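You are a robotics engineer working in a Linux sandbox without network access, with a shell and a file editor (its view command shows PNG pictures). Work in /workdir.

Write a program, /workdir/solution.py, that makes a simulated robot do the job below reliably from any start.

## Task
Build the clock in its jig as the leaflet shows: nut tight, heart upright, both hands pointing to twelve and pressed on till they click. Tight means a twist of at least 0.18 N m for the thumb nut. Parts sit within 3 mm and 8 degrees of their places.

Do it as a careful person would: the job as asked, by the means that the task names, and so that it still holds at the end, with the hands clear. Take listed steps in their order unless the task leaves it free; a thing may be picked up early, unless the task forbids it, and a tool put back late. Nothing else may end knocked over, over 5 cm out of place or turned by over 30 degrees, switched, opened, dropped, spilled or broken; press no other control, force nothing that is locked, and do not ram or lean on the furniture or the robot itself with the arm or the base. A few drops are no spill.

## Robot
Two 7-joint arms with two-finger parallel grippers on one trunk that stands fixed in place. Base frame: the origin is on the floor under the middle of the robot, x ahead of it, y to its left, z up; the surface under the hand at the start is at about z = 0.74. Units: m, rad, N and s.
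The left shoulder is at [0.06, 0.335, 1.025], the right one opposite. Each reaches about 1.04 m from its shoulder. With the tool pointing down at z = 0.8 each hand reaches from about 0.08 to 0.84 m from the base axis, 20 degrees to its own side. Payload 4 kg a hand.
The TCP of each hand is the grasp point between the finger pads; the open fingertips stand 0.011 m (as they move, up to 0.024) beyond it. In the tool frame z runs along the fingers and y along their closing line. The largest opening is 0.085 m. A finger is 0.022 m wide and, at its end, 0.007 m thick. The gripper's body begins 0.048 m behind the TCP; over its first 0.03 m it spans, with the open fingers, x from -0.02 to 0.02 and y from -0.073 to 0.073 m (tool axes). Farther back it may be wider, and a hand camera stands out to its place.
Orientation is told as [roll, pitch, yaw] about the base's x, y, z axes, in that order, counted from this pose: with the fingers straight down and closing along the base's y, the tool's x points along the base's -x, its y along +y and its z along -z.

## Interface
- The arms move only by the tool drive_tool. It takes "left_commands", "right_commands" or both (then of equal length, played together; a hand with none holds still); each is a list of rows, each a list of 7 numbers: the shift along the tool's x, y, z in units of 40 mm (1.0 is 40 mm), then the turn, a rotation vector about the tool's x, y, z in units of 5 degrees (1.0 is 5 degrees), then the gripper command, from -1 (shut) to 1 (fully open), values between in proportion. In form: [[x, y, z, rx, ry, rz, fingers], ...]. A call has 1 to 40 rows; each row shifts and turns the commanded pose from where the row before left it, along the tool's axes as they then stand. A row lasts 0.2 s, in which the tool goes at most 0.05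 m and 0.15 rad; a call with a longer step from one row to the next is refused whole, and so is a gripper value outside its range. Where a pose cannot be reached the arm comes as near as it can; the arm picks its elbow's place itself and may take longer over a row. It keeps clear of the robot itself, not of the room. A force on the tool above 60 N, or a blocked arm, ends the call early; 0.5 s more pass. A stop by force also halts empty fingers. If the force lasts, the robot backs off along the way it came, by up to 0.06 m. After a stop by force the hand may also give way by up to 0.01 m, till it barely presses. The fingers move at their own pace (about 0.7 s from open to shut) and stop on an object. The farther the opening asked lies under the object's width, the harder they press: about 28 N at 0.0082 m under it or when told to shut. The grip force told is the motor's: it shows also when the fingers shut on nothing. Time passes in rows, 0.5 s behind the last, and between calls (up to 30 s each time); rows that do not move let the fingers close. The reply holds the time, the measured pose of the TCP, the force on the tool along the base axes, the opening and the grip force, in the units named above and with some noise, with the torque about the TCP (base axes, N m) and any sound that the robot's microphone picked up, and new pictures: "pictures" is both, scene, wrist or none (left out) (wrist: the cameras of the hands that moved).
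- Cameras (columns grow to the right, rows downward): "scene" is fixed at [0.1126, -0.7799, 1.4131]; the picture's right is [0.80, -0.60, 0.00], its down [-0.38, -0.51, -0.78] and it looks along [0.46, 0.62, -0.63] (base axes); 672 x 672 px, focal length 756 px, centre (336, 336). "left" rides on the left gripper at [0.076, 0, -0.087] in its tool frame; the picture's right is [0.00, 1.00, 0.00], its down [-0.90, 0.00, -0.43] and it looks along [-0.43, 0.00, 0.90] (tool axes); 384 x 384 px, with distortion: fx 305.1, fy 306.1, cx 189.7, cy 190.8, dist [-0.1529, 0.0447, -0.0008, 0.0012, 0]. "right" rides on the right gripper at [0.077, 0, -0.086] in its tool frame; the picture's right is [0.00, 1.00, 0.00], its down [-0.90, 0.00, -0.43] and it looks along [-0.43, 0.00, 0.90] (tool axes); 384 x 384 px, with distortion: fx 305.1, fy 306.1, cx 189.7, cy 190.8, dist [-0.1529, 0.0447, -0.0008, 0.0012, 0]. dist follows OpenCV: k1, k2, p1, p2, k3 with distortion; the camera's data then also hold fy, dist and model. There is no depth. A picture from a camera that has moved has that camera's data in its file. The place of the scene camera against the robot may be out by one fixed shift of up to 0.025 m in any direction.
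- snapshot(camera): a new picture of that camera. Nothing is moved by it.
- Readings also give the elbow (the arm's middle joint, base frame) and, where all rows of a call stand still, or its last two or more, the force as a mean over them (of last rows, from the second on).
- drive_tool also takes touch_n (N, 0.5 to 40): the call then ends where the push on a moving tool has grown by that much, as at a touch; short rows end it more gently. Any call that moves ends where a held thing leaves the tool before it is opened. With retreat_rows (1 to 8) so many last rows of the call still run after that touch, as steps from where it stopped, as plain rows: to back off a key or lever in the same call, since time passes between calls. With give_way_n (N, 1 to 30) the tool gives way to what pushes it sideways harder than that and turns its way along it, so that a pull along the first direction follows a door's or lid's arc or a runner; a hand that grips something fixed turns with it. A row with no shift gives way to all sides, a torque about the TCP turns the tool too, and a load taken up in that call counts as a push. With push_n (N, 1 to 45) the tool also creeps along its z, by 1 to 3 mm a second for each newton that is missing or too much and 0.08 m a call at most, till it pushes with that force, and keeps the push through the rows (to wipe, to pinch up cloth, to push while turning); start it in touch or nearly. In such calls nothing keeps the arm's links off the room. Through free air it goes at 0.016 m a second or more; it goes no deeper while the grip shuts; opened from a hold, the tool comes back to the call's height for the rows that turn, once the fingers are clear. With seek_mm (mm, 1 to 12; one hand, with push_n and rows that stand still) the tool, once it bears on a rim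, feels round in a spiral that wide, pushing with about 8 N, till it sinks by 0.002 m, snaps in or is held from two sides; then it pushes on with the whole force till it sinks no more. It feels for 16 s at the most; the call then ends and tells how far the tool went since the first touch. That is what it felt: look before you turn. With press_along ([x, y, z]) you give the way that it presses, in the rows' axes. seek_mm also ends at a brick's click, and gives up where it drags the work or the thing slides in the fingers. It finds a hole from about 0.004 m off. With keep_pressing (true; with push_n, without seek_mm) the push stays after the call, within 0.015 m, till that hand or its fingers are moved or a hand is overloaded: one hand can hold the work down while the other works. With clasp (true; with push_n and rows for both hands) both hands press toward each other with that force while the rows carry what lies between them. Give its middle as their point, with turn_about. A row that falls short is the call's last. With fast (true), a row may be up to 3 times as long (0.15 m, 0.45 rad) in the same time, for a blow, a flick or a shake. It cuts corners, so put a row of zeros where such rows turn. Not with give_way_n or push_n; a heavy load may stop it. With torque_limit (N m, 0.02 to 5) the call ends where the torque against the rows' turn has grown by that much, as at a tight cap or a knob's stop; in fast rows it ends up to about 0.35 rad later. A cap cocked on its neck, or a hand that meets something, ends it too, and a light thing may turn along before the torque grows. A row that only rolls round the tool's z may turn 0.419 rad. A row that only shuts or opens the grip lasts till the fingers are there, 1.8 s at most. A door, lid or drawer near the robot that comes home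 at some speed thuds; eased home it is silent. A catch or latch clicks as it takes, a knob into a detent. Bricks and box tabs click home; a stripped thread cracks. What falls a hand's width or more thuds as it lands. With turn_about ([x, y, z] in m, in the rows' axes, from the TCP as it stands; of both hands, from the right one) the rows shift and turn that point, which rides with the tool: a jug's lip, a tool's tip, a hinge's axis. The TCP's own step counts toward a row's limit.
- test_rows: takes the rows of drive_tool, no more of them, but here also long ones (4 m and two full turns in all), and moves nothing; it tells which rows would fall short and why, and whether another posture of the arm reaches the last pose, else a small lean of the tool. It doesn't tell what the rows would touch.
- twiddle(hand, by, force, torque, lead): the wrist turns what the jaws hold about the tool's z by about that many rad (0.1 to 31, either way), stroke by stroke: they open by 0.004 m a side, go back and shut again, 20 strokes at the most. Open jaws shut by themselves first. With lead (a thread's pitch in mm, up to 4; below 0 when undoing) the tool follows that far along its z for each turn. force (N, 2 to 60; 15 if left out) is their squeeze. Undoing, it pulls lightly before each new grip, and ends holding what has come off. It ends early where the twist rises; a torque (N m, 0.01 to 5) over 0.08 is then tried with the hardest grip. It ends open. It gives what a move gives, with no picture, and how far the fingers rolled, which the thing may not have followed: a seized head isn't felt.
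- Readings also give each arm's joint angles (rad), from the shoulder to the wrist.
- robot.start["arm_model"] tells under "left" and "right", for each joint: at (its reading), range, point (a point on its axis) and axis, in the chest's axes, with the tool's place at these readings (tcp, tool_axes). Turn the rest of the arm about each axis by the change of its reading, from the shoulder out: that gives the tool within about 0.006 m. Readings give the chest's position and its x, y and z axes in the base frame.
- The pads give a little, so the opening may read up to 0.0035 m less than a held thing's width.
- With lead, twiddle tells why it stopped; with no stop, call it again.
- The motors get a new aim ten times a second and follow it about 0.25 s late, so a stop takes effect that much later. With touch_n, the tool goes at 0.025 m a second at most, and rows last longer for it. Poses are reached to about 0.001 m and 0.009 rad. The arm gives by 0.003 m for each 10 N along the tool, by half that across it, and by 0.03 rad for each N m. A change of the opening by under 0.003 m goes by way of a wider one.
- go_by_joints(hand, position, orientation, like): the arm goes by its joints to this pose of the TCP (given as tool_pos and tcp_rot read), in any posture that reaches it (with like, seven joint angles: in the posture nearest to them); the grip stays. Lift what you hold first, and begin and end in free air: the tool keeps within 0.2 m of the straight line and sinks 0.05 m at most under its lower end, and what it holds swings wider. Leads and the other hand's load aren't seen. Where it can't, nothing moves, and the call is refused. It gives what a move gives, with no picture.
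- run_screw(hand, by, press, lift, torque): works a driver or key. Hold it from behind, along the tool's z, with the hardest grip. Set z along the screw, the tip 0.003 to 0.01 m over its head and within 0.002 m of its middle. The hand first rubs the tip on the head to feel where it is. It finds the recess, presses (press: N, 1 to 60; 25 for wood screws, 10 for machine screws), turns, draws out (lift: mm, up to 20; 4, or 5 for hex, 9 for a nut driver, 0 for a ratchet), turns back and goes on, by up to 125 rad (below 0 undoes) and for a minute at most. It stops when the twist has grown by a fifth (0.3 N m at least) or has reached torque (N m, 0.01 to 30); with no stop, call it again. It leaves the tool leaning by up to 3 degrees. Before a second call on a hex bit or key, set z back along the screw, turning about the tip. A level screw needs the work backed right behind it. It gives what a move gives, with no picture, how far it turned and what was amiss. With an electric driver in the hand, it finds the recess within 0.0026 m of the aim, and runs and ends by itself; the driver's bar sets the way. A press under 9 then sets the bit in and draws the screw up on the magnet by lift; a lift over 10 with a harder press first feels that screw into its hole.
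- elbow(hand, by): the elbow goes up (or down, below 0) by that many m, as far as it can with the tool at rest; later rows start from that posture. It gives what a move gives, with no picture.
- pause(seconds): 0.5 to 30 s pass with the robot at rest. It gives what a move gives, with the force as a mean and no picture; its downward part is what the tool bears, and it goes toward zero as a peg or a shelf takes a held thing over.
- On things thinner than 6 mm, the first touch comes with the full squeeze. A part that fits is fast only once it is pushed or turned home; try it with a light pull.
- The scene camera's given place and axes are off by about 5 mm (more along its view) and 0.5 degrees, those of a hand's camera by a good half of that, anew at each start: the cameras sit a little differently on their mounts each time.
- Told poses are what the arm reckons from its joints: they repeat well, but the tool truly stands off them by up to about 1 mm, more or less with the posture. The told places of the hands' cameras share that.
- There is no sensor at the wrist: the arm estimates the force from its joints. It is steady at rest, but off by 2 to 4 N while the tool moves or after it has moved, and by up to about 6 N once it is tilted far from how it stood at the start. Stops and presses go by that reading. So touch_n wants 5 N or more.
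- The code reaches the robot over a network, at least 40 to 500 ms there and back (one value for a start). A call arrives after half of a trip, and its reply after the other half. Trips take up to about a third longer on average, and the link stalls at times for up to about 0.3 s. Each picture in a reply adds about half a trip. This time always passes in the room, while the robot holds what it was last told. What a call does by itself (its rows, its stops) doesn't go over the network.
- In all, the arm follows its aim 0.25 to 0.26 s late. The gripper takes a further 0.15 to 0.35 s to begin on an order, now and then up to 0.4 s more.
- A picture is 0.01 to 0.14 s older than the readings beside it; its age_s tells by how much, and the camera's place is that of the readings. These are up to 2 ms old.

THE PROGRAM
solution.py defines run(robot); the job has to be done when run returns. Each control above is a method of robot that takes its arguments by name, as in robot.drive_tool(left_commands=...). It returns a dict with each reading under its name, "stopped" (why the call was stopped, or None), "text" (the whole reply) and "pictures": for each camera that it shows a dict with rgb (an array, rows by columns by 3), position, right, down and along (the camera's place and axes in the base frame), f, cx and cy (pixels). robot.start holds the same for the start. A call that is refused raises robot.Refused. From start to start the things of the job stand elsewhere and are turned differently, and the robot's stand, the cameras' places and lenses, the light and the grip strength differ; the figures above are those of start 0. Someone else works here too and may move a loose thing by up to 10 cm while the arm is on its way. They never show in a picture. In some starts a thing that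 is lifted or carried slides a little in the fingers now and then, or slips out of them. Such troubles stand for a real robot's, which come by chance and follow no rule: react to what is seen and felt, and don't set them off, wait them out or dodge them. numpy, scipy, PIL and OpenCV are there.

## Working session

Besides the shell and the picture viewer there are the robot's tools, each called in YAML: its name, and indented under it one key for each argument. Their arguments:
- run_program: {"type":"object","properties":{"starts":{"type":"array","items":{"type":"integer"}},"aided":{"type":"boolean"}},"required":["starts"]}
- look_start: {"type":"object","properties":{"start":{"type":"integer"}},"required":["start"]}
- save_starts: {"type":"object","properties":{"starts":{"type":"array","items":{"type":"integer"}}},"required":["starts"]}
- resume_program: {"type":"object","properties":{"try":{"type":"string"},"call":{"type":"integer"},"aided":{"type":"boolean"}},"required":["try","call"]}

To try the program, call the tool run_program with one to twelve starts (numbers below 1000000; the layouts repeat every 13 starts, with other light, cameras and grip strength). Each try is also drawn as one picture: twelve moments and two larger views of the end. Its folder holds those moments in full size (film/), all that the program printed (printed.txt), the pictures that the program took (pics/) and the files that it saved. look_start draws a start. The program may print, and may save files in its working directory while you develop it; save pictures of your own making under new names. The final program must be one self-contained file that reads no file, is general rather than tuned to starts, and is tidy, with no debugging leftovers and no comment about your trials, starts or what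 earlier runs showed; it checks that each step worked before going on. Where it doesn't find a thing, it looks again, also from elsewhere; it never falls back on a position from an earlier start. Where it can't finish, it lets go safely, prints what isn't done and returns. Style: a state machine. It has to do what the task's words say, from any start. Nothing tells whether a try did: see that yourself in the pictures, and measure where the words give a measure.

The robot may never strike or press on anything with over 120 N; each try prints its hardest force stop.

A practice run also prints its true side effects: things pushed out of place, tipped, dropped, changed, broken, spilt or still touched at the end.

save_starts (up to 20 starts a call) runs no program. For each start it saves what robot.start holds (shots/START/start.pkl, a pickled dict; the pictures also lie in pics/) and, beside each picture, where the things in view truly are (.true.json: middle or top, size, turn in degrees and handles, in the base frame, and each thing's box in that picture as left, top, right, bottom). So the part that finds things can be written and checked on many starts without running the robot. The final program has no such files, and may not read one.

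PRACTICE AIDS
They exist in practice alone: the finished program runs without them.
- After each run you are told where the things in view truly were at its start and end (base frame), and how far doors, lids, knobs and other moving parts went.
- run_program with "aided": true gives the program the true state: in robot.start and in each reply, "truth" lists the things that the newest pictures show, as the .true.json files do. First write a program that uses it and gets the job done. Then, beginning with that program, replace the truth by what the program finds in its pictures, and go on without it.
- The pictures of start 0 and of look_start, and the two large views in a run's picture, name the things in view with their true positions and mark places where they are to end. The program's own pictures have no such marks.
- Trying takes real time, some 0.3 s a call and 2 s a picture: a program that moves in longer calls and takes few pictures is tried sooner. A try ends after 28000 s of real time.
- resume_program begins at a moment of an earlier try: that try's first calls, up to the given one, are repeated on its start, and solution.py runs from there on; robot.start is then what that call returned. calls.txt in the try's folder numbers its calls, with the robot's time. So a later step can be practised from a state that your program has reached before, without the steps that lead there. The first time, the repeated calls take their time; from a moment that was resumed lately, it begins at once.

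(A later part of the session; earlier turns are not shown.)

View /workdir/v/a.png

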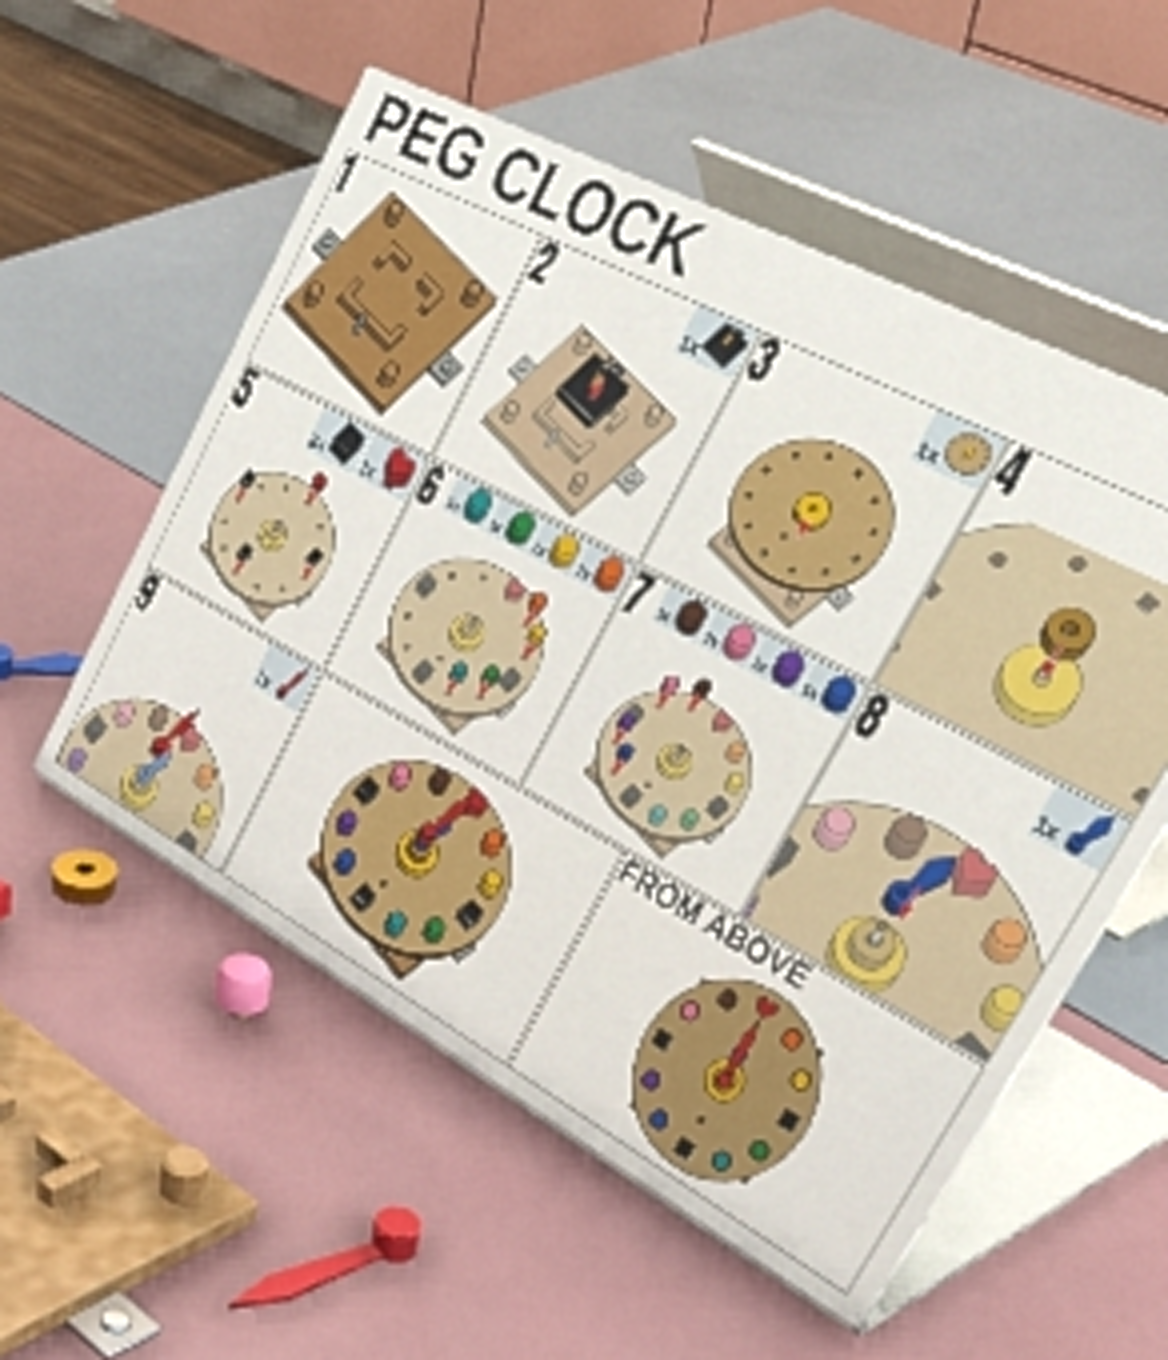

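View /workdir/v/b.png

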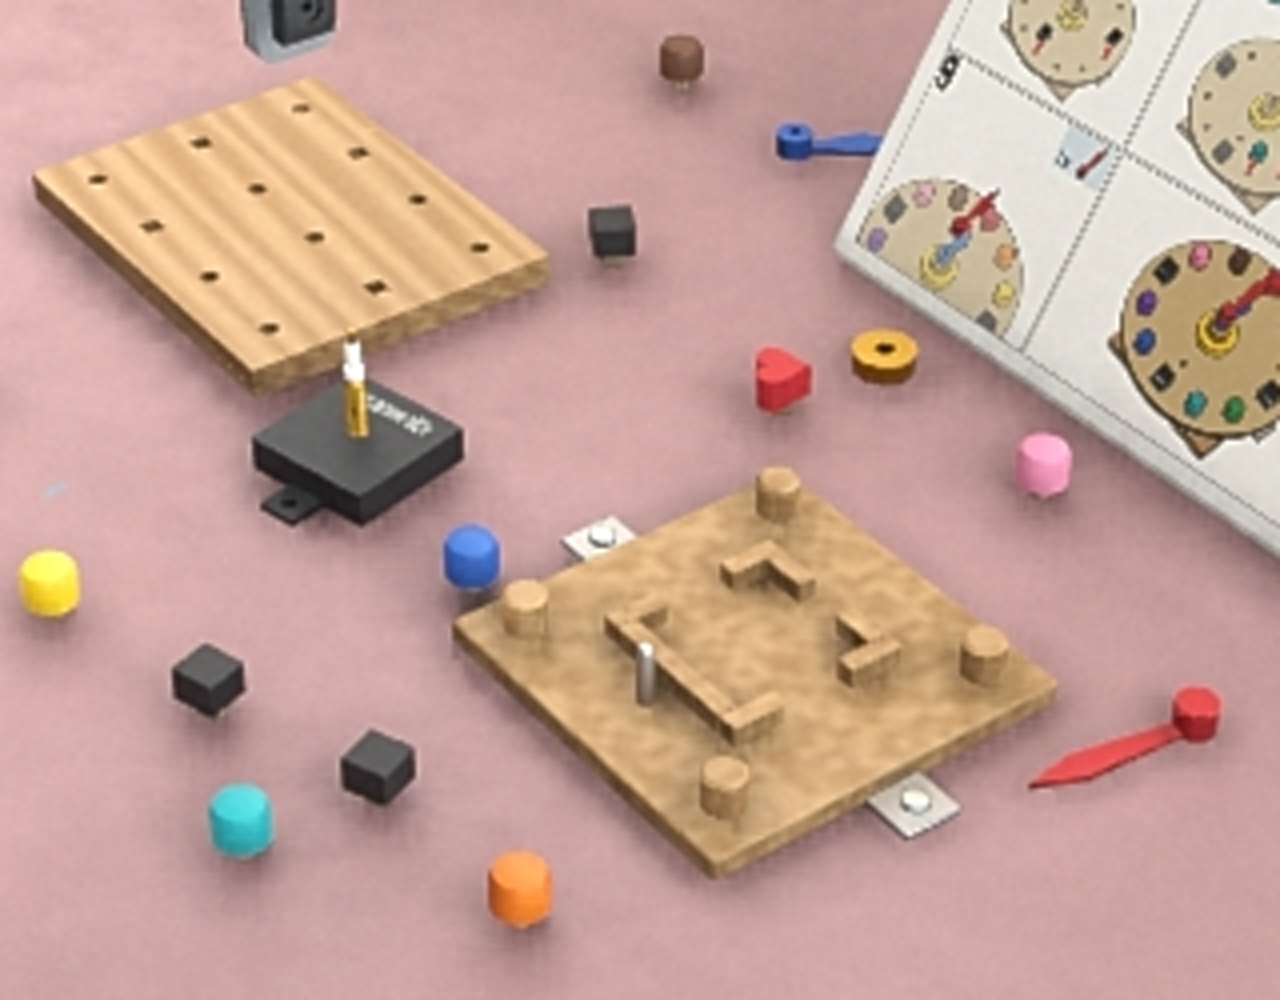

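View /workdir/v/c1.png

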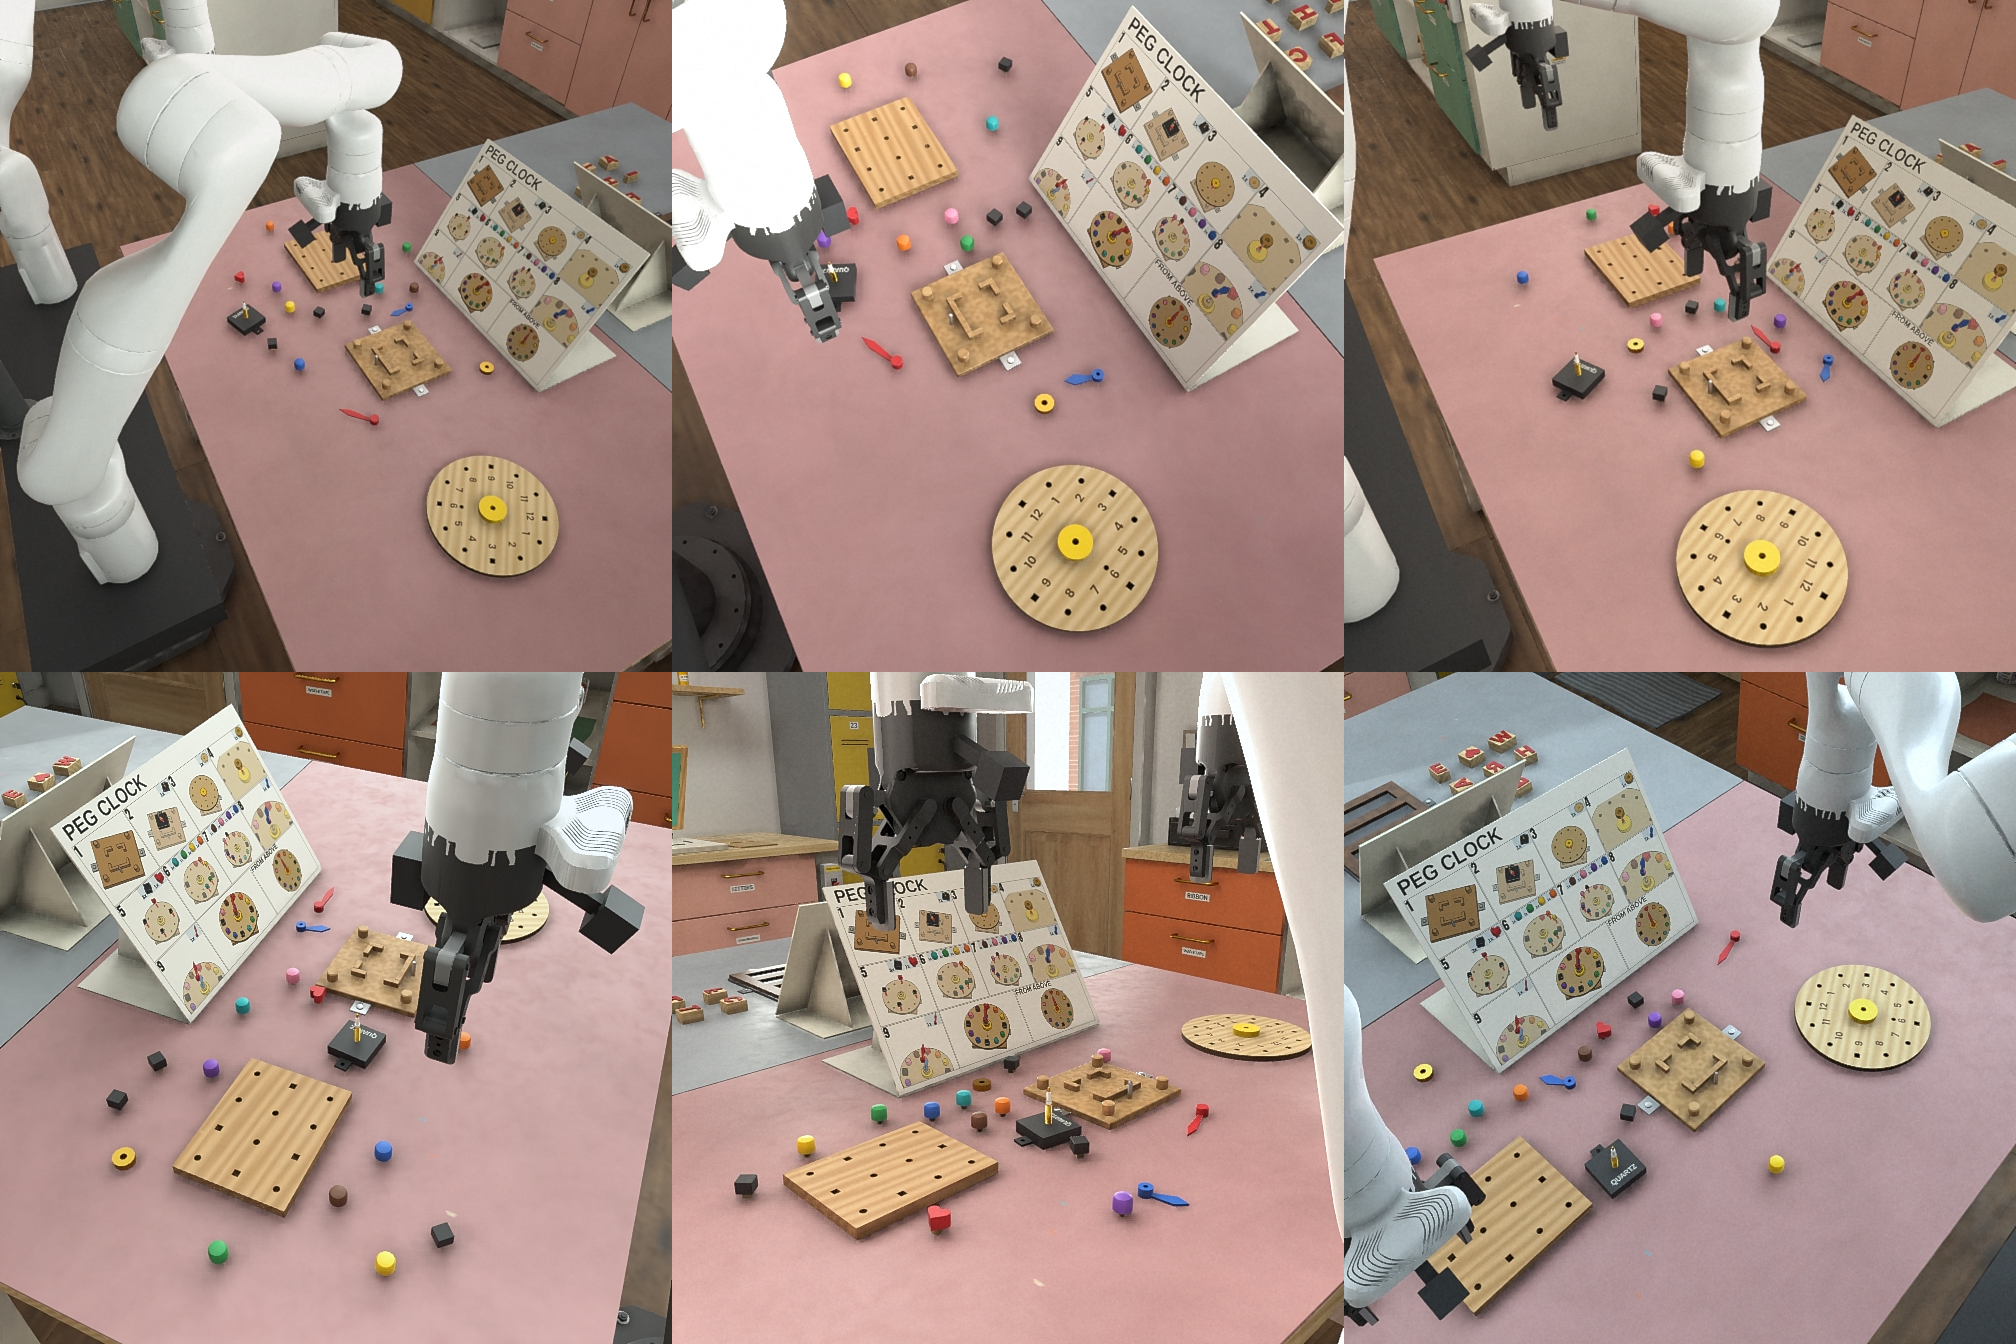

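View /workdir/v/c2.png

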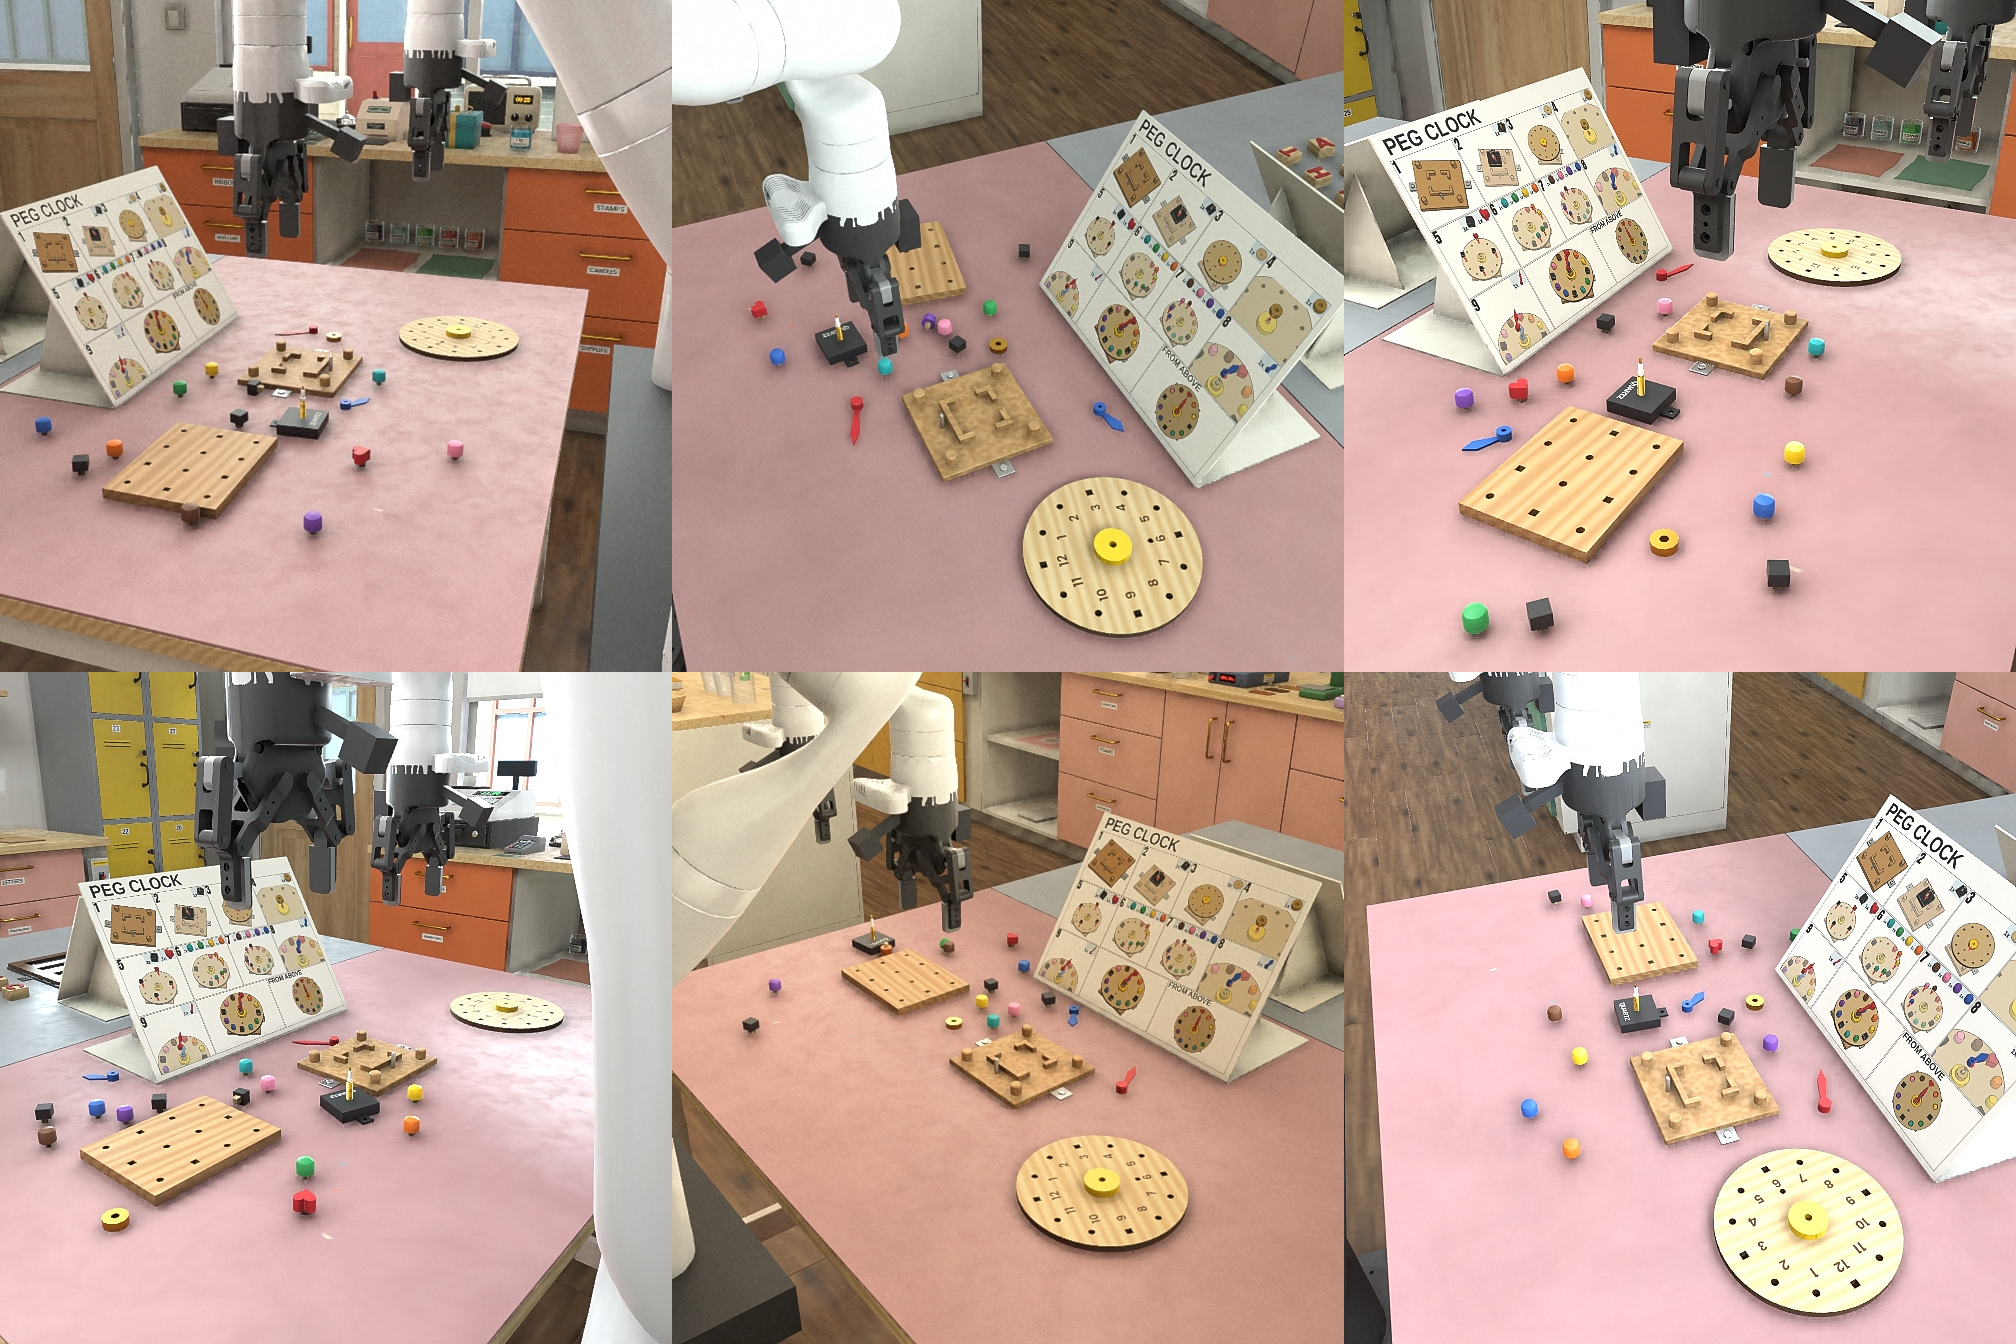

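```bash
cd /workdir; python3 -c "
import json,pickle,numpy as np
for i in range(13):
    T={}
    for c in ['scene','left','right']:
        for t in json.load(open(f'shots/{i}/pics/000_{c}.true.json'))['things']:
            T[(t['name'],tuple(t['centre']))]=t
    s=pickle.load(open(f'shots/{i}/start.pkl','rb'))
    print(i,len(T),'L',s['left_tool_pos'],'R',s['right_tool_pos'],'chest',s['chest position'],s['chest axes'][0], 'cam',s['pictures']['scene']['position'],s['pictures']['scene']['f'],s['pictures']['left']['f'])
    for (n,c),t in sorted(T.items()):
        if 'peg' not in n: print('    ',n,c,t['size'],t['yaw'],t['tilt'])
    P=np.array([c for (n,c) in T if 'peg' in n]); print('     pegs',len(P),P.min(0),P.max(0), set(t['tilt'] for t in T.values()))
"
```

```text
0 16 L [0.4285, 0.1678, 1.0816] R [0.4219, -0.183, 1.078] chest [0.0001, -0.0, 1.0248] [1.0, 0.0004, 0.0] cam [ 0.1126 -0.7799  1.4131] 756.3 305.1
     clock dial (0.47, -0.441, 0.749) [0.2, 0.2, 0.019] -49.0 0
     clock movement (0.561, -0.002, 0.771) [0.056, 0.072, 0.062] 104.0 0
     hour hand (0.862, 0.073, 0.745) [0.016, 0.054, 0.01] -119.0 0
     thumb nut (0.771, -0.066, 0.744) [0.025, 0.025, 0.009] -46.0 0
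     pegs 12 [ 0.426 -0.232  0.751] [0.84  0.217 0.752] {0}
1 16 L [0.4141, 0.1997, 1.0804] R [0.5073, -0.1937, 1.0115] chest [-0.0001, 0.0, 1.0248] [1.0, 0.0, 0.0] cam [ 0.1764 -0.8383  1.6152] 611.5 305.1
     clock dial (0.581, -0.523, 0.749) [0.2, 0.2, 0.019] -126.0 0
     clock movement (0.396, 0.039, 0.771) [0.056, 0.072, 0.062] -162.0 0
     hour hand (0.69, -0.069, 0.745) [0.016, 0.054, 0.01] 91.0 0
     thumb nut (0.751, -0.278, 0.744) [0.025, 0.025, 0.009] 159.0 0
     pegs 12 [ 0.413 -0.117  0.751] [0.802 0.314 0.752] {0}
2 16 L [0.5014, 0.2105, 1.0509] R [0.4442, -0.1203, 1.0876] chest [-0.0001, -0.0, 1.0248] [1.0, 0.0, 0.0] cam [ 0.4093 -0.54    1.7113] 802.4 305.1
     clock dial (0.611, -0.375, 0.749) [0.2, 0.2, 0.019] 23.0 0
     clock movement (0.499, 0.103, 0.771) [0.056, 0.072, 0.062] 154.0 0
     hour hand (0.738, -0.187, 0.745) [0.016, 0.054, 0.01] 70.0 0
     thumb nut (0.672, -0.196, 0.744) [0.025, 0.025, 0.009] 168.0 0
     pegs 12 [0.516 0.079 0.751] [0.925 0.473 0.752] {0}
3 16 L [0.517, 0.167, 1.0151] R [0.5149, -0.3577, 1.016] chest [0.0002, 0.0001, 1.0247] [1.0, 0.0, 0.0] cam [ 0.1776 -0.8856  1.4853] 709.7 305.1
     clock dial (0.477, -0.54, 0.749) [0.2, 0.2, 0.019] -154.0 0
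     clock movement (0.409, -0.159, 0.771) [0.056, 0.072, 0.062] 119.0 0
     hour hand (0.752, -0.321, 0.745) [0.016, 0.054, 0.01] 133.0 0
     thumb nut (0.524, -0.131, 0.744) [0.025, 0.025, 0.009] -84.0 0
     pegs 12 [ 0.43  -0.377  0.751] [0.788 0.24  0.752] {0}
4 16 L [0.4096, 0.2087, 1.0804] R [0.4976, -0.218, 0.9886] chest [-0.0, 0.0001, 1.0248] [1.0, 0.0004, 0.0] cam [0.3363 0.5908 1.4429] 736.6 305.1
     clock dial (0.524, -0.399, 0.749) [0.2, 0.2, 0.019] -152.0 0
     clock movement (0.589, -0.014, 0.771) [0.056, 0.072, 0.062] -7.0 0
     hour hand (0.753, -0.232, 0.745) [0.016, 0.054, 0.01] 113.0 0
     thumb nut (0.759, 0.25, 0.744) [0.025, 0.025, 0.009] 75.0 0
     pegs 12 [ 0.398 -0.104  0.751] [0.813 0.309 0.752] {0}
5 16 L [0.4855, 0.2442, 1.0574] R [0.4453, -0.1148, 1.0582] chest [-0.0001, 0.0002, 1.0249] [1.0, 0.0004, 0.0] cam [0.0143 0.6352 1.1527] 776.2 305.1
     clock dial (0.595, -0.463, 0.749) [0.2, 0.2, 0.019] 81.0 0
     clock movement (0.585, 0.015, 0.771) [0.056, 0.072, 0.062] -10.0 0
     hour hand (0.403, 0.026, 0.745) [0.016, 0.054, 0.01] 108.0 0
     thumb nut (0.744, -0.031, 0.744) [0.025, 0.025, 0.009] 24.0 0
     pegs 12 [ 0.414 -0.216  0.751] [0.756 0.328 0.752] {0}
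6 16 L [0.5173, 0.1664, 1.0068] R [0.5467, -0.418, 1.0138] chest [-0.0001, -0.0002, 1.0248] [1.0, 0.0004, 0.0] cam [0.2111 0.1909 1.6186] 761.0 305.1
     clock dial (0.491, -0.523, 0.749) [0.2, 0.2, 0.019] -61.0 0
     clock movement (0.583, -0.095, 0.771) [0.056, 0.072, 0.062] -95.0 0
     hour hand (0.736, -0.134, 0.745) [0.016, 0.054, 0.01] -61.0 0
     thumb nut (0.882, -0.014, 0.744) [0.025, 0.025, 0.009] 158.0 0
     pegs 12 [ 0.427 -0.356  0.751] [0.777 0.218 0.752] {0}
7 16 L [0.5229, 0.1487, 1.0361] R [0.4286, -0.1669, 1.0663] chest [-0.0, 0.0001, 1.0249] [1.0, 0.0004, 0.0] cam [0.1958 0.9937 1.2428] 870.3 305.1
     clock dial (0.415, -0.404, 0.749) [0.2, 0.2, 0.019] 156.0 0
     clock movement (0.555, -0.001, 0.771) [0.056, 0.072, 0.062] -86.0 0
     hour hand (0.503, -0.097, 0.745) [0.016, 0.054, 0.01] 148.0 0
     thumb nut (0.614, -0.335, 0.744) [0.025, 0.025, 0.009] 30.0 0
     pegs 12 [ 0.34  -0.175  0.749] [0.858 0.255 0.752] {0, 90}
8 16 L [0.4442, 0.1191, 1.0698] R [0.4899, -0.3152, 0.9947] chest [0.0001, 0.0, 1.0248] [1.0, 0.0, 0.0] cam [ 0.3315 -0.9412  1.5442] 827.2 305.1
     clock dial (0.675, -0.525, 0.749) [0.2, 0.2, 0.019] 79.0 0
     clock movement (0.497, -0.082, 0.771) [0.056, 0.072, 0.062] -175.0 0
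     hour hand (0.773, -0.351, 0.745) [0.016, 0.054, 0.01] -166.0 0
     thumb nut (0.698, -0.168, 0.744) [0.025, 0.025, 0.009] 23.0 0
     pegs 12 [ 0.408 -0.151  0.75 ] [0.822 0.233 0.752] {0, 90}
9 16 L [0.4225, 0.3424, 1.0859] R [0.3755, -0.0219, 1.046] chest [0.0, -0.0, 1.0249] [1.0, 0.0004, 0.0] cam [0.218  0.7841 1.2588] 845.0 305.1
     clock dial (0.581, -0.379, 0.749) [0.2, 0.2, 0.019] -9.0 0
     clock movement (0.631, 0.107, 0.771) [0.056, 0.072, 0.062] 90.0 0
     hour hand (0.747, 0.241, 0.745) [0.016, 0.054, 0.01] -33.0 0
     thumb nut (0.511, 0.29, 0.744) [0.025, 0.025, 0.009] -175.0 0
     pegs 12 [ 0.405 -0.095  0.751] [0.809 0.44  0.752] {0}
10 16 L [0.4165, 0.1952, 1.0743] R [0.5235, -0.1463, 1.0152] chest [-0.0, -0.0, 1.0247] [1.0, 0.0004, 0.0] cam [0.0535 0.5919 1.1491] 697.9 305.1
     clock dial (0.569, -0.53, 0.749) [0.2, 0.2, 0.019] -95.0 0
     clock movement (0.538, -0.049, 0.771) [0.056, 0.072, 0.062] 71.0 0
     hour hand (0.874, 0.105, 0.745) [0.016, 0.054, 0.01] -57.0 0
     thumb nut (0.567, 0.281, 0.744) [0.025, 0.025, 0.009] 5.0 0
     pegs 12 [ 0.439 -0.126  0.749] [0.811 0.249 0.752] {0, 90}
11 16 L [0.5253, 0.1394, 1.0079] R [0.4654, -0.2795, 1.0214] chest [0.0, -0.0001, 1.0248] [1.0, 0.0004, 0.0] cam [-0.1016 -1.1311  1.4362] 923.2 305.1
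     clock dial (0.514, -0.549, 0.749) [0.2, 0.2, 0.019] 69.0 0
     clock movement (0.666, 0.22, 0.771) [0.056, 0.072, 0.062] 7.0 0
     hour hand (0.771, -0.216, 0.745) [0.016, 0.054, 0.01] 134.0 0
     thumb nut (0.611, -0.118, 0.744) [0.025, 0.025, 0.009] -152.0 0
     pegs 12 [ 0.355 -0.163  0.75 ] [0.865 0.168 0.752] {0, 49, 180}
12 16 L [0.495, 0.2244, 1.0166] R [0.5129, -0.1791, 1.0464] chest [-0.0, 0.0, 1.0248] [1.0, 0.0, 0.0] cam [ 0.3669 -0.8121  1.432 ] 743.3 305.1
     clock dial (0.647, -0.411, 0.749) [0.2, 0.2, 0.019] -171.0 0
     clock movement (0.583, -0.022, 0.771) [0.056, 0.072, 0.062] -95.0 0
     hour hand (0.665, -0.016, 0.745) [0.016, 0.054, 0.01] -54.0 0
     thumb nut (0.745, -0.051, 0.744) [0.025, 0.025, 0.009] 59.0 0
     pegs 12 [ 0.397 -0.232  0.751] [0.87  0.316 0.752] {0}
```

look_start:
  start: 2

```text
time_s: 0.0
left_tool_pos: [0.5014, 0.2105, 1.0509]
left_tcp_rot: [0.0, 0.0, 0.002]
left_wrist_force: [0.0, 0.0, 0.0]
left_wrist_torque: [0.0, 0.0, 0.0]
left_opening: 0.0853
left_grip_force: 0.1
left_joint angles: [-0.161, 0.438, -0.661, 1.379, 0.267, 1.414, 2.644]
left_elbow: [0.231, 0.3639, 1.4081]
right_tool_pos: [0.4442, -0.1203, 1.0876]
right_tcp_rot: [0.0, -0.003, -0.002]
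right_wrist_force: [0.0, 0.0, 0.0]
right_wrist_torque: [0.0, 0.0, 0.0]
right_opening: 0.0853
right_grip_force: 0.0
right_joint angles: [0.122, 0.349, -0.555, 1.353, 0.183, 1.489, 2.475]
right_elbow: [0.2009, -0.319, 1.4211]
chest position: [-0.0001, -0.0, 1.0248]
chest axes: [[1.0, 0.0, 0.0], [0.0, 1.0, 0.0], [0.0, 0.0, 1.0]]
pictures: runs/002_start2/pics/000_scene.png, runs/002_start2/pics/000_right.png, runs/002_start2/pics/000_left.png
```

View /workdir/runs/002_start2/pics/000_scene.png

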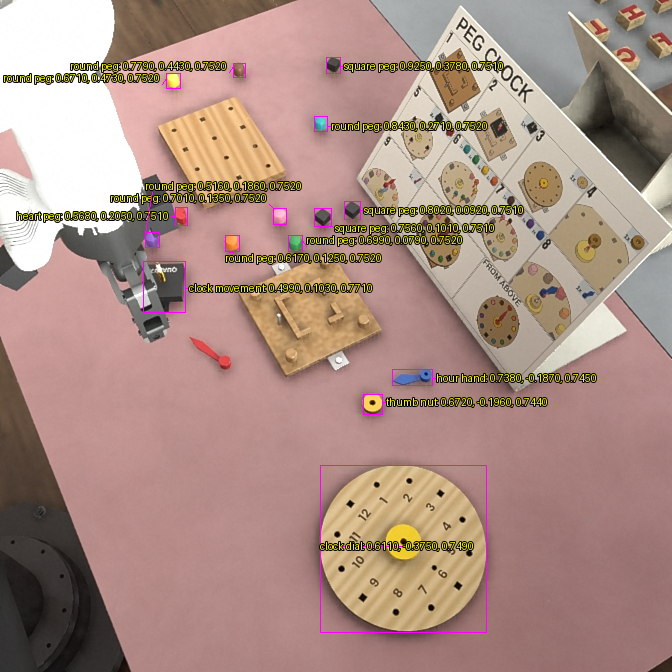

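```bash
cd /workdir; python3 -c "
import json,pickle,numpy as np,cv2
for i in [7,8,10,11]:
    T={}
    for c in ['scene','left','right']:
        for t in json.load(open(f'shots/{i}/pics/000_{c}.true.json'))['things']:
            T[(t['name'],tuple(t['centre']))]=t
    for (n,c),t in sorted(T.items()):
        if t['tilt']: print(i,t)
# leaflet crops
P={0:(562,329),1:(522,342),2:(498,322),3:(567,362),4:(287,199),5:(385,337),6:(308,252),7:(207,304),8:(505,410),9:(287,241),10:(307,325),11:(522,358),12:(573,425)}
out=[]
for i,(x,y) in P.items():
    im=cv2.imread(f'shots/{i}/pics/000_scene.png')
    out.append(cv2.resize(im[y-36:y+36,x-36:x+36],None,fx=4,fy=4,interpolation=cv2.INTER_CUBIC))
out+= [out[0]*0]*2
cv2.imwrite('v/a.png',np.vstack([np.hstack(out[k:k+5]) for k in (0,5,10)]))
"
```

```text
7 {'name': 'square peg', 'centre': [0.649, -0.085, 0.749], 'size': [0.018, 0.018, 0.022], 'yaw': -92.0, 'tilt': 90, 'foot_top_z': [0.74, 0.758], 'box': [235, 243, 248, 259]}
8 {'name': 'round peg', 'centre': [0.624, -0.086, 0.75], 'size': [0.02, 0.02, 0.024], 'yaw': 147.0, 'tilt': 90, 'foot_top_z': [0.738, 0.762], 'box': [351, 216, 370, 234]}
10 {'name': 'square peg', 'centre': [0.666, 0.029, 0.749], 'size': [0.018, 0.018, 0.022], 'yaw': -168.0, 'tilt': 90, 'foot_top_z': [0.74, 0.758], 'box': [305, 218, 323, 237]}
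11 {'name': 'round peg', 'centre': [0.667, 0.168, 0.752], 'size': [0.02, 0.02, 0.024], 'yaw': -58.0, 'tilt': 180, 'foot_top_z': [0.74, 0.764]}
11 {'name': 'round peg', 'centre': [0.765, 0.12, 0.75], 'size': [0.02, 0.02, 0.024], 'yaw': -175.0, 'tilt': 49, 'foot_top_z': [0.733, 0.766]}
```

View /workdir/v/a.png

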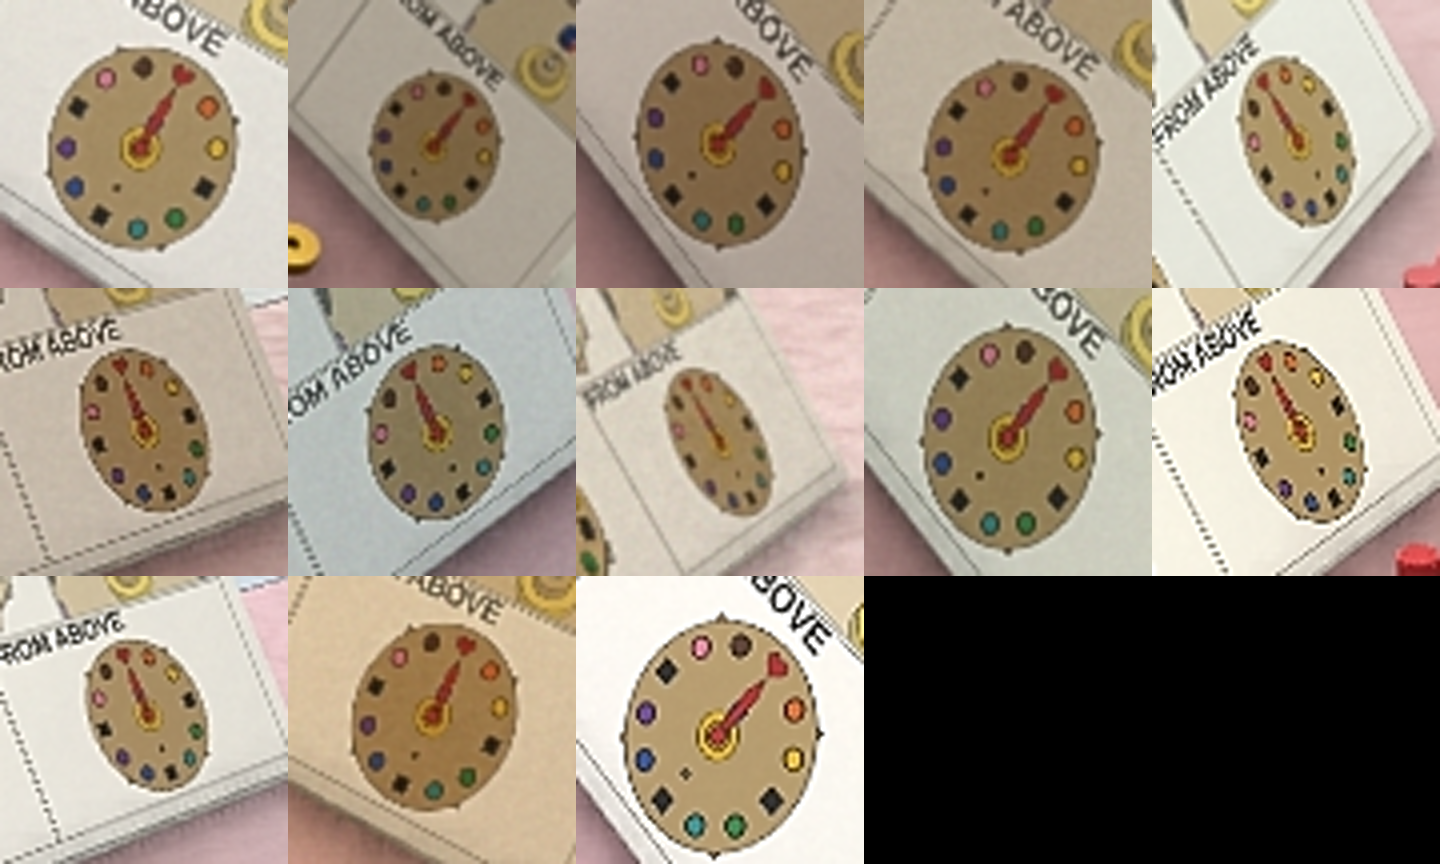

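```bash
cd /workdir; mkdir -p dev; cat > dev/base0.py <<'EOF'
import math, pickle, time
import numpy as np, cv2
from scipy.spatial.transform import Rotation as Rot
R0=np.diag([-1.,1.,-1.])
def rv(v): return Rot.from_rotvec(v).as_matrix()
def lg(R): return Rot.from_matrix(R).as_rotvec()
def Rz(a): return rv([0,0,a])
def ori(yaw,tilt=0.):
    # tilt>0: the camera side rises
    return Rz(yaw)@rv([0,tilt,0])@R0
class B:
    def __init__(s,robot):
        s.r=robot; s.last=dict(robot.start); s.g={'left':1.,'right':1.}; s.log=[]
    def up(s,o,tag=None):
        s.last.update(o); s.o=o
        if o.get('stopped'): print('STOPPED',o['stopped'])
        if o.get('pictures'):
            s.log.append(dict(tag=tag,**{k:v for k,v in o.items()}))
        return o
    def pose(s,h):
        return np.array(s.last[h+'_tool_pos']),Rot.from_euler('xyz',s.last[h+'_tcp_rot']).as_matrix()@R0
    def rows(s,h,p1,R1,g,step=0.04,turn=0.14,rv_=None):
        p,R=s.pose(h)
        p1=np.array(p1,float)
        w=lg(R1@R.T) if rv_ is None else rv_
        n=max(1,math.ceil(np.linalg.norm(p1-p)/step),math.ceil(np.linalg.norm(w)/turn))
        out=[]
        for i in range(n):
            Ri=rv(w*i/n)@R
            out.append([*(Ri.T@(p1-p)/n/0.04),*(Ri.T@w/n/math.radians(5)),g])
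        return [[float(x) for x in r] for r in out]
    def go(s,h,p1,R1=None,g=None,pic='none',tag=None,step=0.04,hold=0,**kw):
        if g is not None: s.g[h]=g
        if R1 is None: R1=s.pose(h)[1]
        rows=s.rows(h,p1,R1,s.g[h],step)+[[0,0,0,0,0,0,s.g[h]]]*hold
        o=s.up(s.r.drive_tool(**{h+'_commands':rows},pictures=pic,**kw),tag)
        p,R=s.pose(h)
        print(tag,h,'t',o['time_s'],'n',len(rows),'err',np.round((p-p1)*1e3,1),np.round(lg(R@R1.T),4),'q',o[h+'_joint angles'],'F',o[h+'_wrist_force'],'open',o[h+'_opening'])
        return o
    def save(s,name='log.pkl'):
        pickle.dump(s.log,open(name,'wb'))
EOF
cat > dev/e1.py <<'EOF'
def run(robot):
    b=B(robot); d=math.radians
    b.up(robot.start,'start')
    h='right'
    p,R=b.pose(h)
    o=b.go(h,[0.5,-0.3,1.0],ori(d(-80)),tag='a'); print(o['text'])
    b.go(h,[0.5,-0.3,1.0],ori(d(-80)),tag='a2')
    b.go(h,[0.5,-0.3,1.0],ori(d(-80)),tag='a3')
    for i in range(2):
        o=b.up(robot.drive_tool(right_commands=[[0,0,0,0,0,0,1]]*2)); print(o['right_tool_pos'],o['right_tcp_rot'],o['time_s'])
    def look(c,yaw,tilt,dist,tag):
        R=ori(d(yaw),d(tilt))
        cam=np.array([0.077,0,-0.086]); ax=np.array([-0.43,0,0.9])
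        ax=ax-0.1*np.array([-0.9,0,-0.43])
        p=np.array(c)-R@(cam+ax*dist)
        b.go(h,p,R,pic='wrist',tag=tag,hold=1)
    D=[0.47,-0.441,0.75]
    for yaw,tilt,dist in [(-90,0,.24),(-135,25,.25),(-180,25,.25),(-225,25,.25),(-270,0,.24),(-180,25,.17),(-180,0,.18),(-135,-10,.18)]:
        look(D,yaw,tilt,dist,'dial')
    b.go(h,b.pose(h)[0]+[0,0,0.1])
    J=[0.635,-0.165,0.755]
    for yaw,tilt,dist in [(-135,25,.24),(-160,25,.19),(-180,0,.2),(-230,0,.2),(-160,10,.2),(-90,0,.2),(-45,0,.2),(0,0,.2)]:
        look(J,yaw,tilt,dist,'jig')
    b.go(h,b.pose(h)[0]+[0,0,0.1])
    M=[0.561,-0.002,0.765]
    for yaw,tilt,dist in [(0,0,.2),(-45,-15,.2),(-90,0,.2),(-140,25,.18),(-140,-15,.2)]:
        look(M,yaw,tilt,dist,'mov')
    b.go(h,b.pose(h)[0]+[0,0,0.1])
    look([0.74,-0.066,0.75],-150,25,.16,'heart')
    look([0.74,-0.066,0.75],-150,45,.17,'heart')
    b.go(h,b.pose(h)[0]+[0,0,0.1])
    look([0.66,-0.27,0.745],-170,25,.16,'minute')
    look([0.66,-0.27,0.745],-170,0,.16,'minute')
    look([0.66,-0.27,0.745],-90,-15,.16,'minute')
    b.go(h,b.pose(h)[0]+[0,0,0.1])
    look([0.45,-0.16,0.75],-90,-15,.17,'pegs')
    look([0.45,-0.16,0.75],-150,25,.17,'pegs')
    b.go(h,b.pose(h)[0]+[0,0,0.1])
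    for g in [0.5,0,-0.3,-0.5,-0.7,-1]:
        b.go(h,b.pose(h)[0],g=g,hold=4,pic='wrist',tag='grip')
    b.save()
EOF
cat dev/base0.py dev/e1.py > solution.py
```

```text
(no output)
```

run_program:
  starts: [0]
  aided: true

```text
start 0: the program ran to its end; ended at 99 s after 45 calls; force stops 0; side effects: none; picture: runs/003_start0/film.png
truly, at the start (base frame, m): clock movement middle [0.561, -0.002, 0.771], turned 104.0 degrees; clock dial middle [0.47, -0.441, 0.749], turned -49.0 degrees; round peg middle [0.562, -0.085, 0.752], turned -36.0 degrees; heart peg middle [0.72, -0.066, 0.751], turned 53.0 degrees; round peg middle [0.434, -0.01, 0.752], turned 89.0 degrees; round peg middle [0.764, -0.164, 0.752], turned 92.0 degrees; square peg middle [0.452, -0.089, 0.751], turned 17.0 degrees; round peg middle [0.426, -0.154, 0.752], turned -28.0 degrees; round peg middle [0.481, -0.232, 0.752], turned 155.0 degrees; square peg middle [0.729, 0.058, 0.751], turned 152.0 degrees; round peg middle [0.84, 0.157, 0.752], turned 34.0 degrees; square peg middle [0.475, -0.159, 0.751], turned 112.0 degrees; round peg middle [0.463, 0.131, 0.752], turned -82.0 degrees; round peg middle [0.471, 0.217, 0.752], turned 50.0 degrees; thumb nut middle [0.771, -0.066, 0.744], turned -46.0 degrees; hour hand middle [0.862, 0.073, 0.745], turned -119.0 degrees
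truly, at the end (base frame, m): clock movement middle [0.561, -0.002, 0.771], turned 104.0 degrees; clock dial middle [0.47, -0.441, 0.749], turned -49.0 degrees; round peg middle [0.562, -0.085, 0.752], turned -36.0 degrees; heart peg middle [0.72, -0.066, 0.751], turned 53.0 degrees; round peg middle [0.434, -0.01, 0.752], turned 89.0 degrees; round peg middle [0.764, -0.164, 0.752], turned 92.0 degrees; square peg middle [0.452, -0.089, 0.751], turned 17.0 degrees; round peg middle [0.426, -0.154, 0.752], turned -28.0 degrees; round peg middle [0.481, -0.232, 0.752], turned 155.0 degrees; square peg middle [0.729, 0.058, 0.751], turned 152.0 degrees; round peg middle [0.84, 0.157, 0.752], turned 34.0 degrees; square peg middle [0.475, -0.159, 0.751], turned 112.0 degrees; round peg middle [0.463, 0.131, 0.752], turned -82.0 degrees; round peg middle [0.471, 0.217, 0.752], turned 50.0 degrees; thumb nut middle [0.771, -0.066, 0.744], turned -46.0 degrees; hour hand middle [0.862, 0.073, 0.745], turned -119.0 degrees
open 0.0851
None right t 63.6 n 3 err [-2.7 -0.5 -0.1] [ 0.0071 -0.0084  0.001 ] q [0.606, 1.154, 0.131, 0.187, -0.089, 2.054, 0.134] F [-0.8, 0.9, 1.0] open 0.0851
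heart right t 66.4 n 7 err [ 0.4 -0.8  0.3] [-0.0091  0.0067  0.0009] q [0.281, 0.883, -0.07, 1.428, -0.07, 0.415, 0.269] F [-0.4, -0.4, 0.6] open 0.0851
heart right t 68.3 n 4 err [ 0.9  0.4 -0.5] [ 0.0008 -0.0014 -0.005 ] q [0.061, 0.913, -0.321, 1.841, -0.005, -0.342, 0.363] F [1.7, 0.2, 2.5] open 0.0851
None right t 69.8 n 3 err [-0.9 -0.2  0.4] [-0.0005  0.0009 -0.    ] q [0.052, 0.695, -0.33, 1.817, -0.038, -0.108, 0.33] F [1.9, -1.2, 1.0] open 0.0851
minute right t 72.0 n 7 err [ 0.6 -0.2 -1.4] [0.0035 0.001  0.0067] q [0.014, 0.702, -0.068, 1.923, -0.122, 0.086, 0.243] F [1.0, 0.2, 1.5] open 0.0851
minute right t 74.0 n 5 err [1.  0.9 0.8] [-0.0032 -0.0046  0.0001] q [0.159, 0.866, 0.119, 1.307, -0.105, 0.97, 0.15] F [0.1, 0.0, 0.6] open 0.0851
minute right t 77.3 n 12 err [-0.3 -0.6 -1.1] [ 0.0018  0.0039 -0.0062] q [0.18, 0.958, -0.082, 1.136, 0.353, 1.14, 1.175] F [-2.8, 1.8, 2.6] open 0.0851
None right t 78.8 n 3 err [-0.2 -0.1  1.4] [ 0.002  -0.0019 -0.0015] q [0.173, 0.848, -0.099, 1.019, 0.333, 1.356, 1.237] F [-0.3, 0.4, -0.8] open 0.0851
pegs right t 81.2 n 8 err [-0.4 -0.7 -0.3] [-0.0002  0.0019  0.0013] q [0.49, 0.654, -0.117, 1.763, 0.367, 0.911, 0.731] F [1.3, 1.6, 0.3] open 0.0851
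pegs right t 84.1 n 10 err [-0.  -0.5 -0.5] [-0.0012  0.002  -0.    ] q [0.164, 0.489, -0.206, 2.484, -0.052, -0.25, 0.251] F [0.1, 0.6, 1.1] open 0.0851
None right t 85.7 n 3 err [-0.2  0.   0.5] [-0.0016 -0.0009  0.0012] q [0.002, 0.161, -0.361, 2.347, -0.079, 0.216, 0.251] F [0.8, 0.0, 1.6] open 0.0851
grip right t 87.8 n 5 err [ 0.1  0.2 -0.3] [0.0016 0.0009 0.0008] q [0.0, 0.162, -0.363, 2.346, -0.08, 0.216, 0.253] F [0.2, -0.1, 1.9] open 0.0644
grip right t 90.1 n 5 err [-0.1  0.   0. ] [0. 0. 0.] q [0.0, 0.162, -0.363, 2.346, -0.08, 0.216, 0.253] F [0.6, 0.0, 1.5] open 0.0424
grip right t 92.4 n 5 err [0. 0. 0.] [0. 0. 0.] q [0.0, 0.162, -0.363, 2.346, -0.08, 0.216, 0.253] F [0.6, 0.4, 1.8] open 0.03
grip right t 94.8 n 5 err [0.1 0.  0. ] [0. 0. 0.] q [0.0, 0.162, -0.363, 2.346, -0.08, 0.216, 0.253] F [0.6, 0.2, 1.4] open 0.0213
grip right t 96.9 n 5 err [-0.1  0.   0. ] [0. 0. 0.] q [0.0, 0.162, -0.363, 2.346, -0.08, 0.216, 0.253] F [1.1, 0.3, 1.6] open 0.0131
grip right t 99.2 n 5 err [0.1 0.  0. ] [0. 0. 0.] q [0.0, 0.162, -0.363, 2.346, -0.08, 0.216, 0.253] F [0.8, 0.1, 1.0] open 0.0
```

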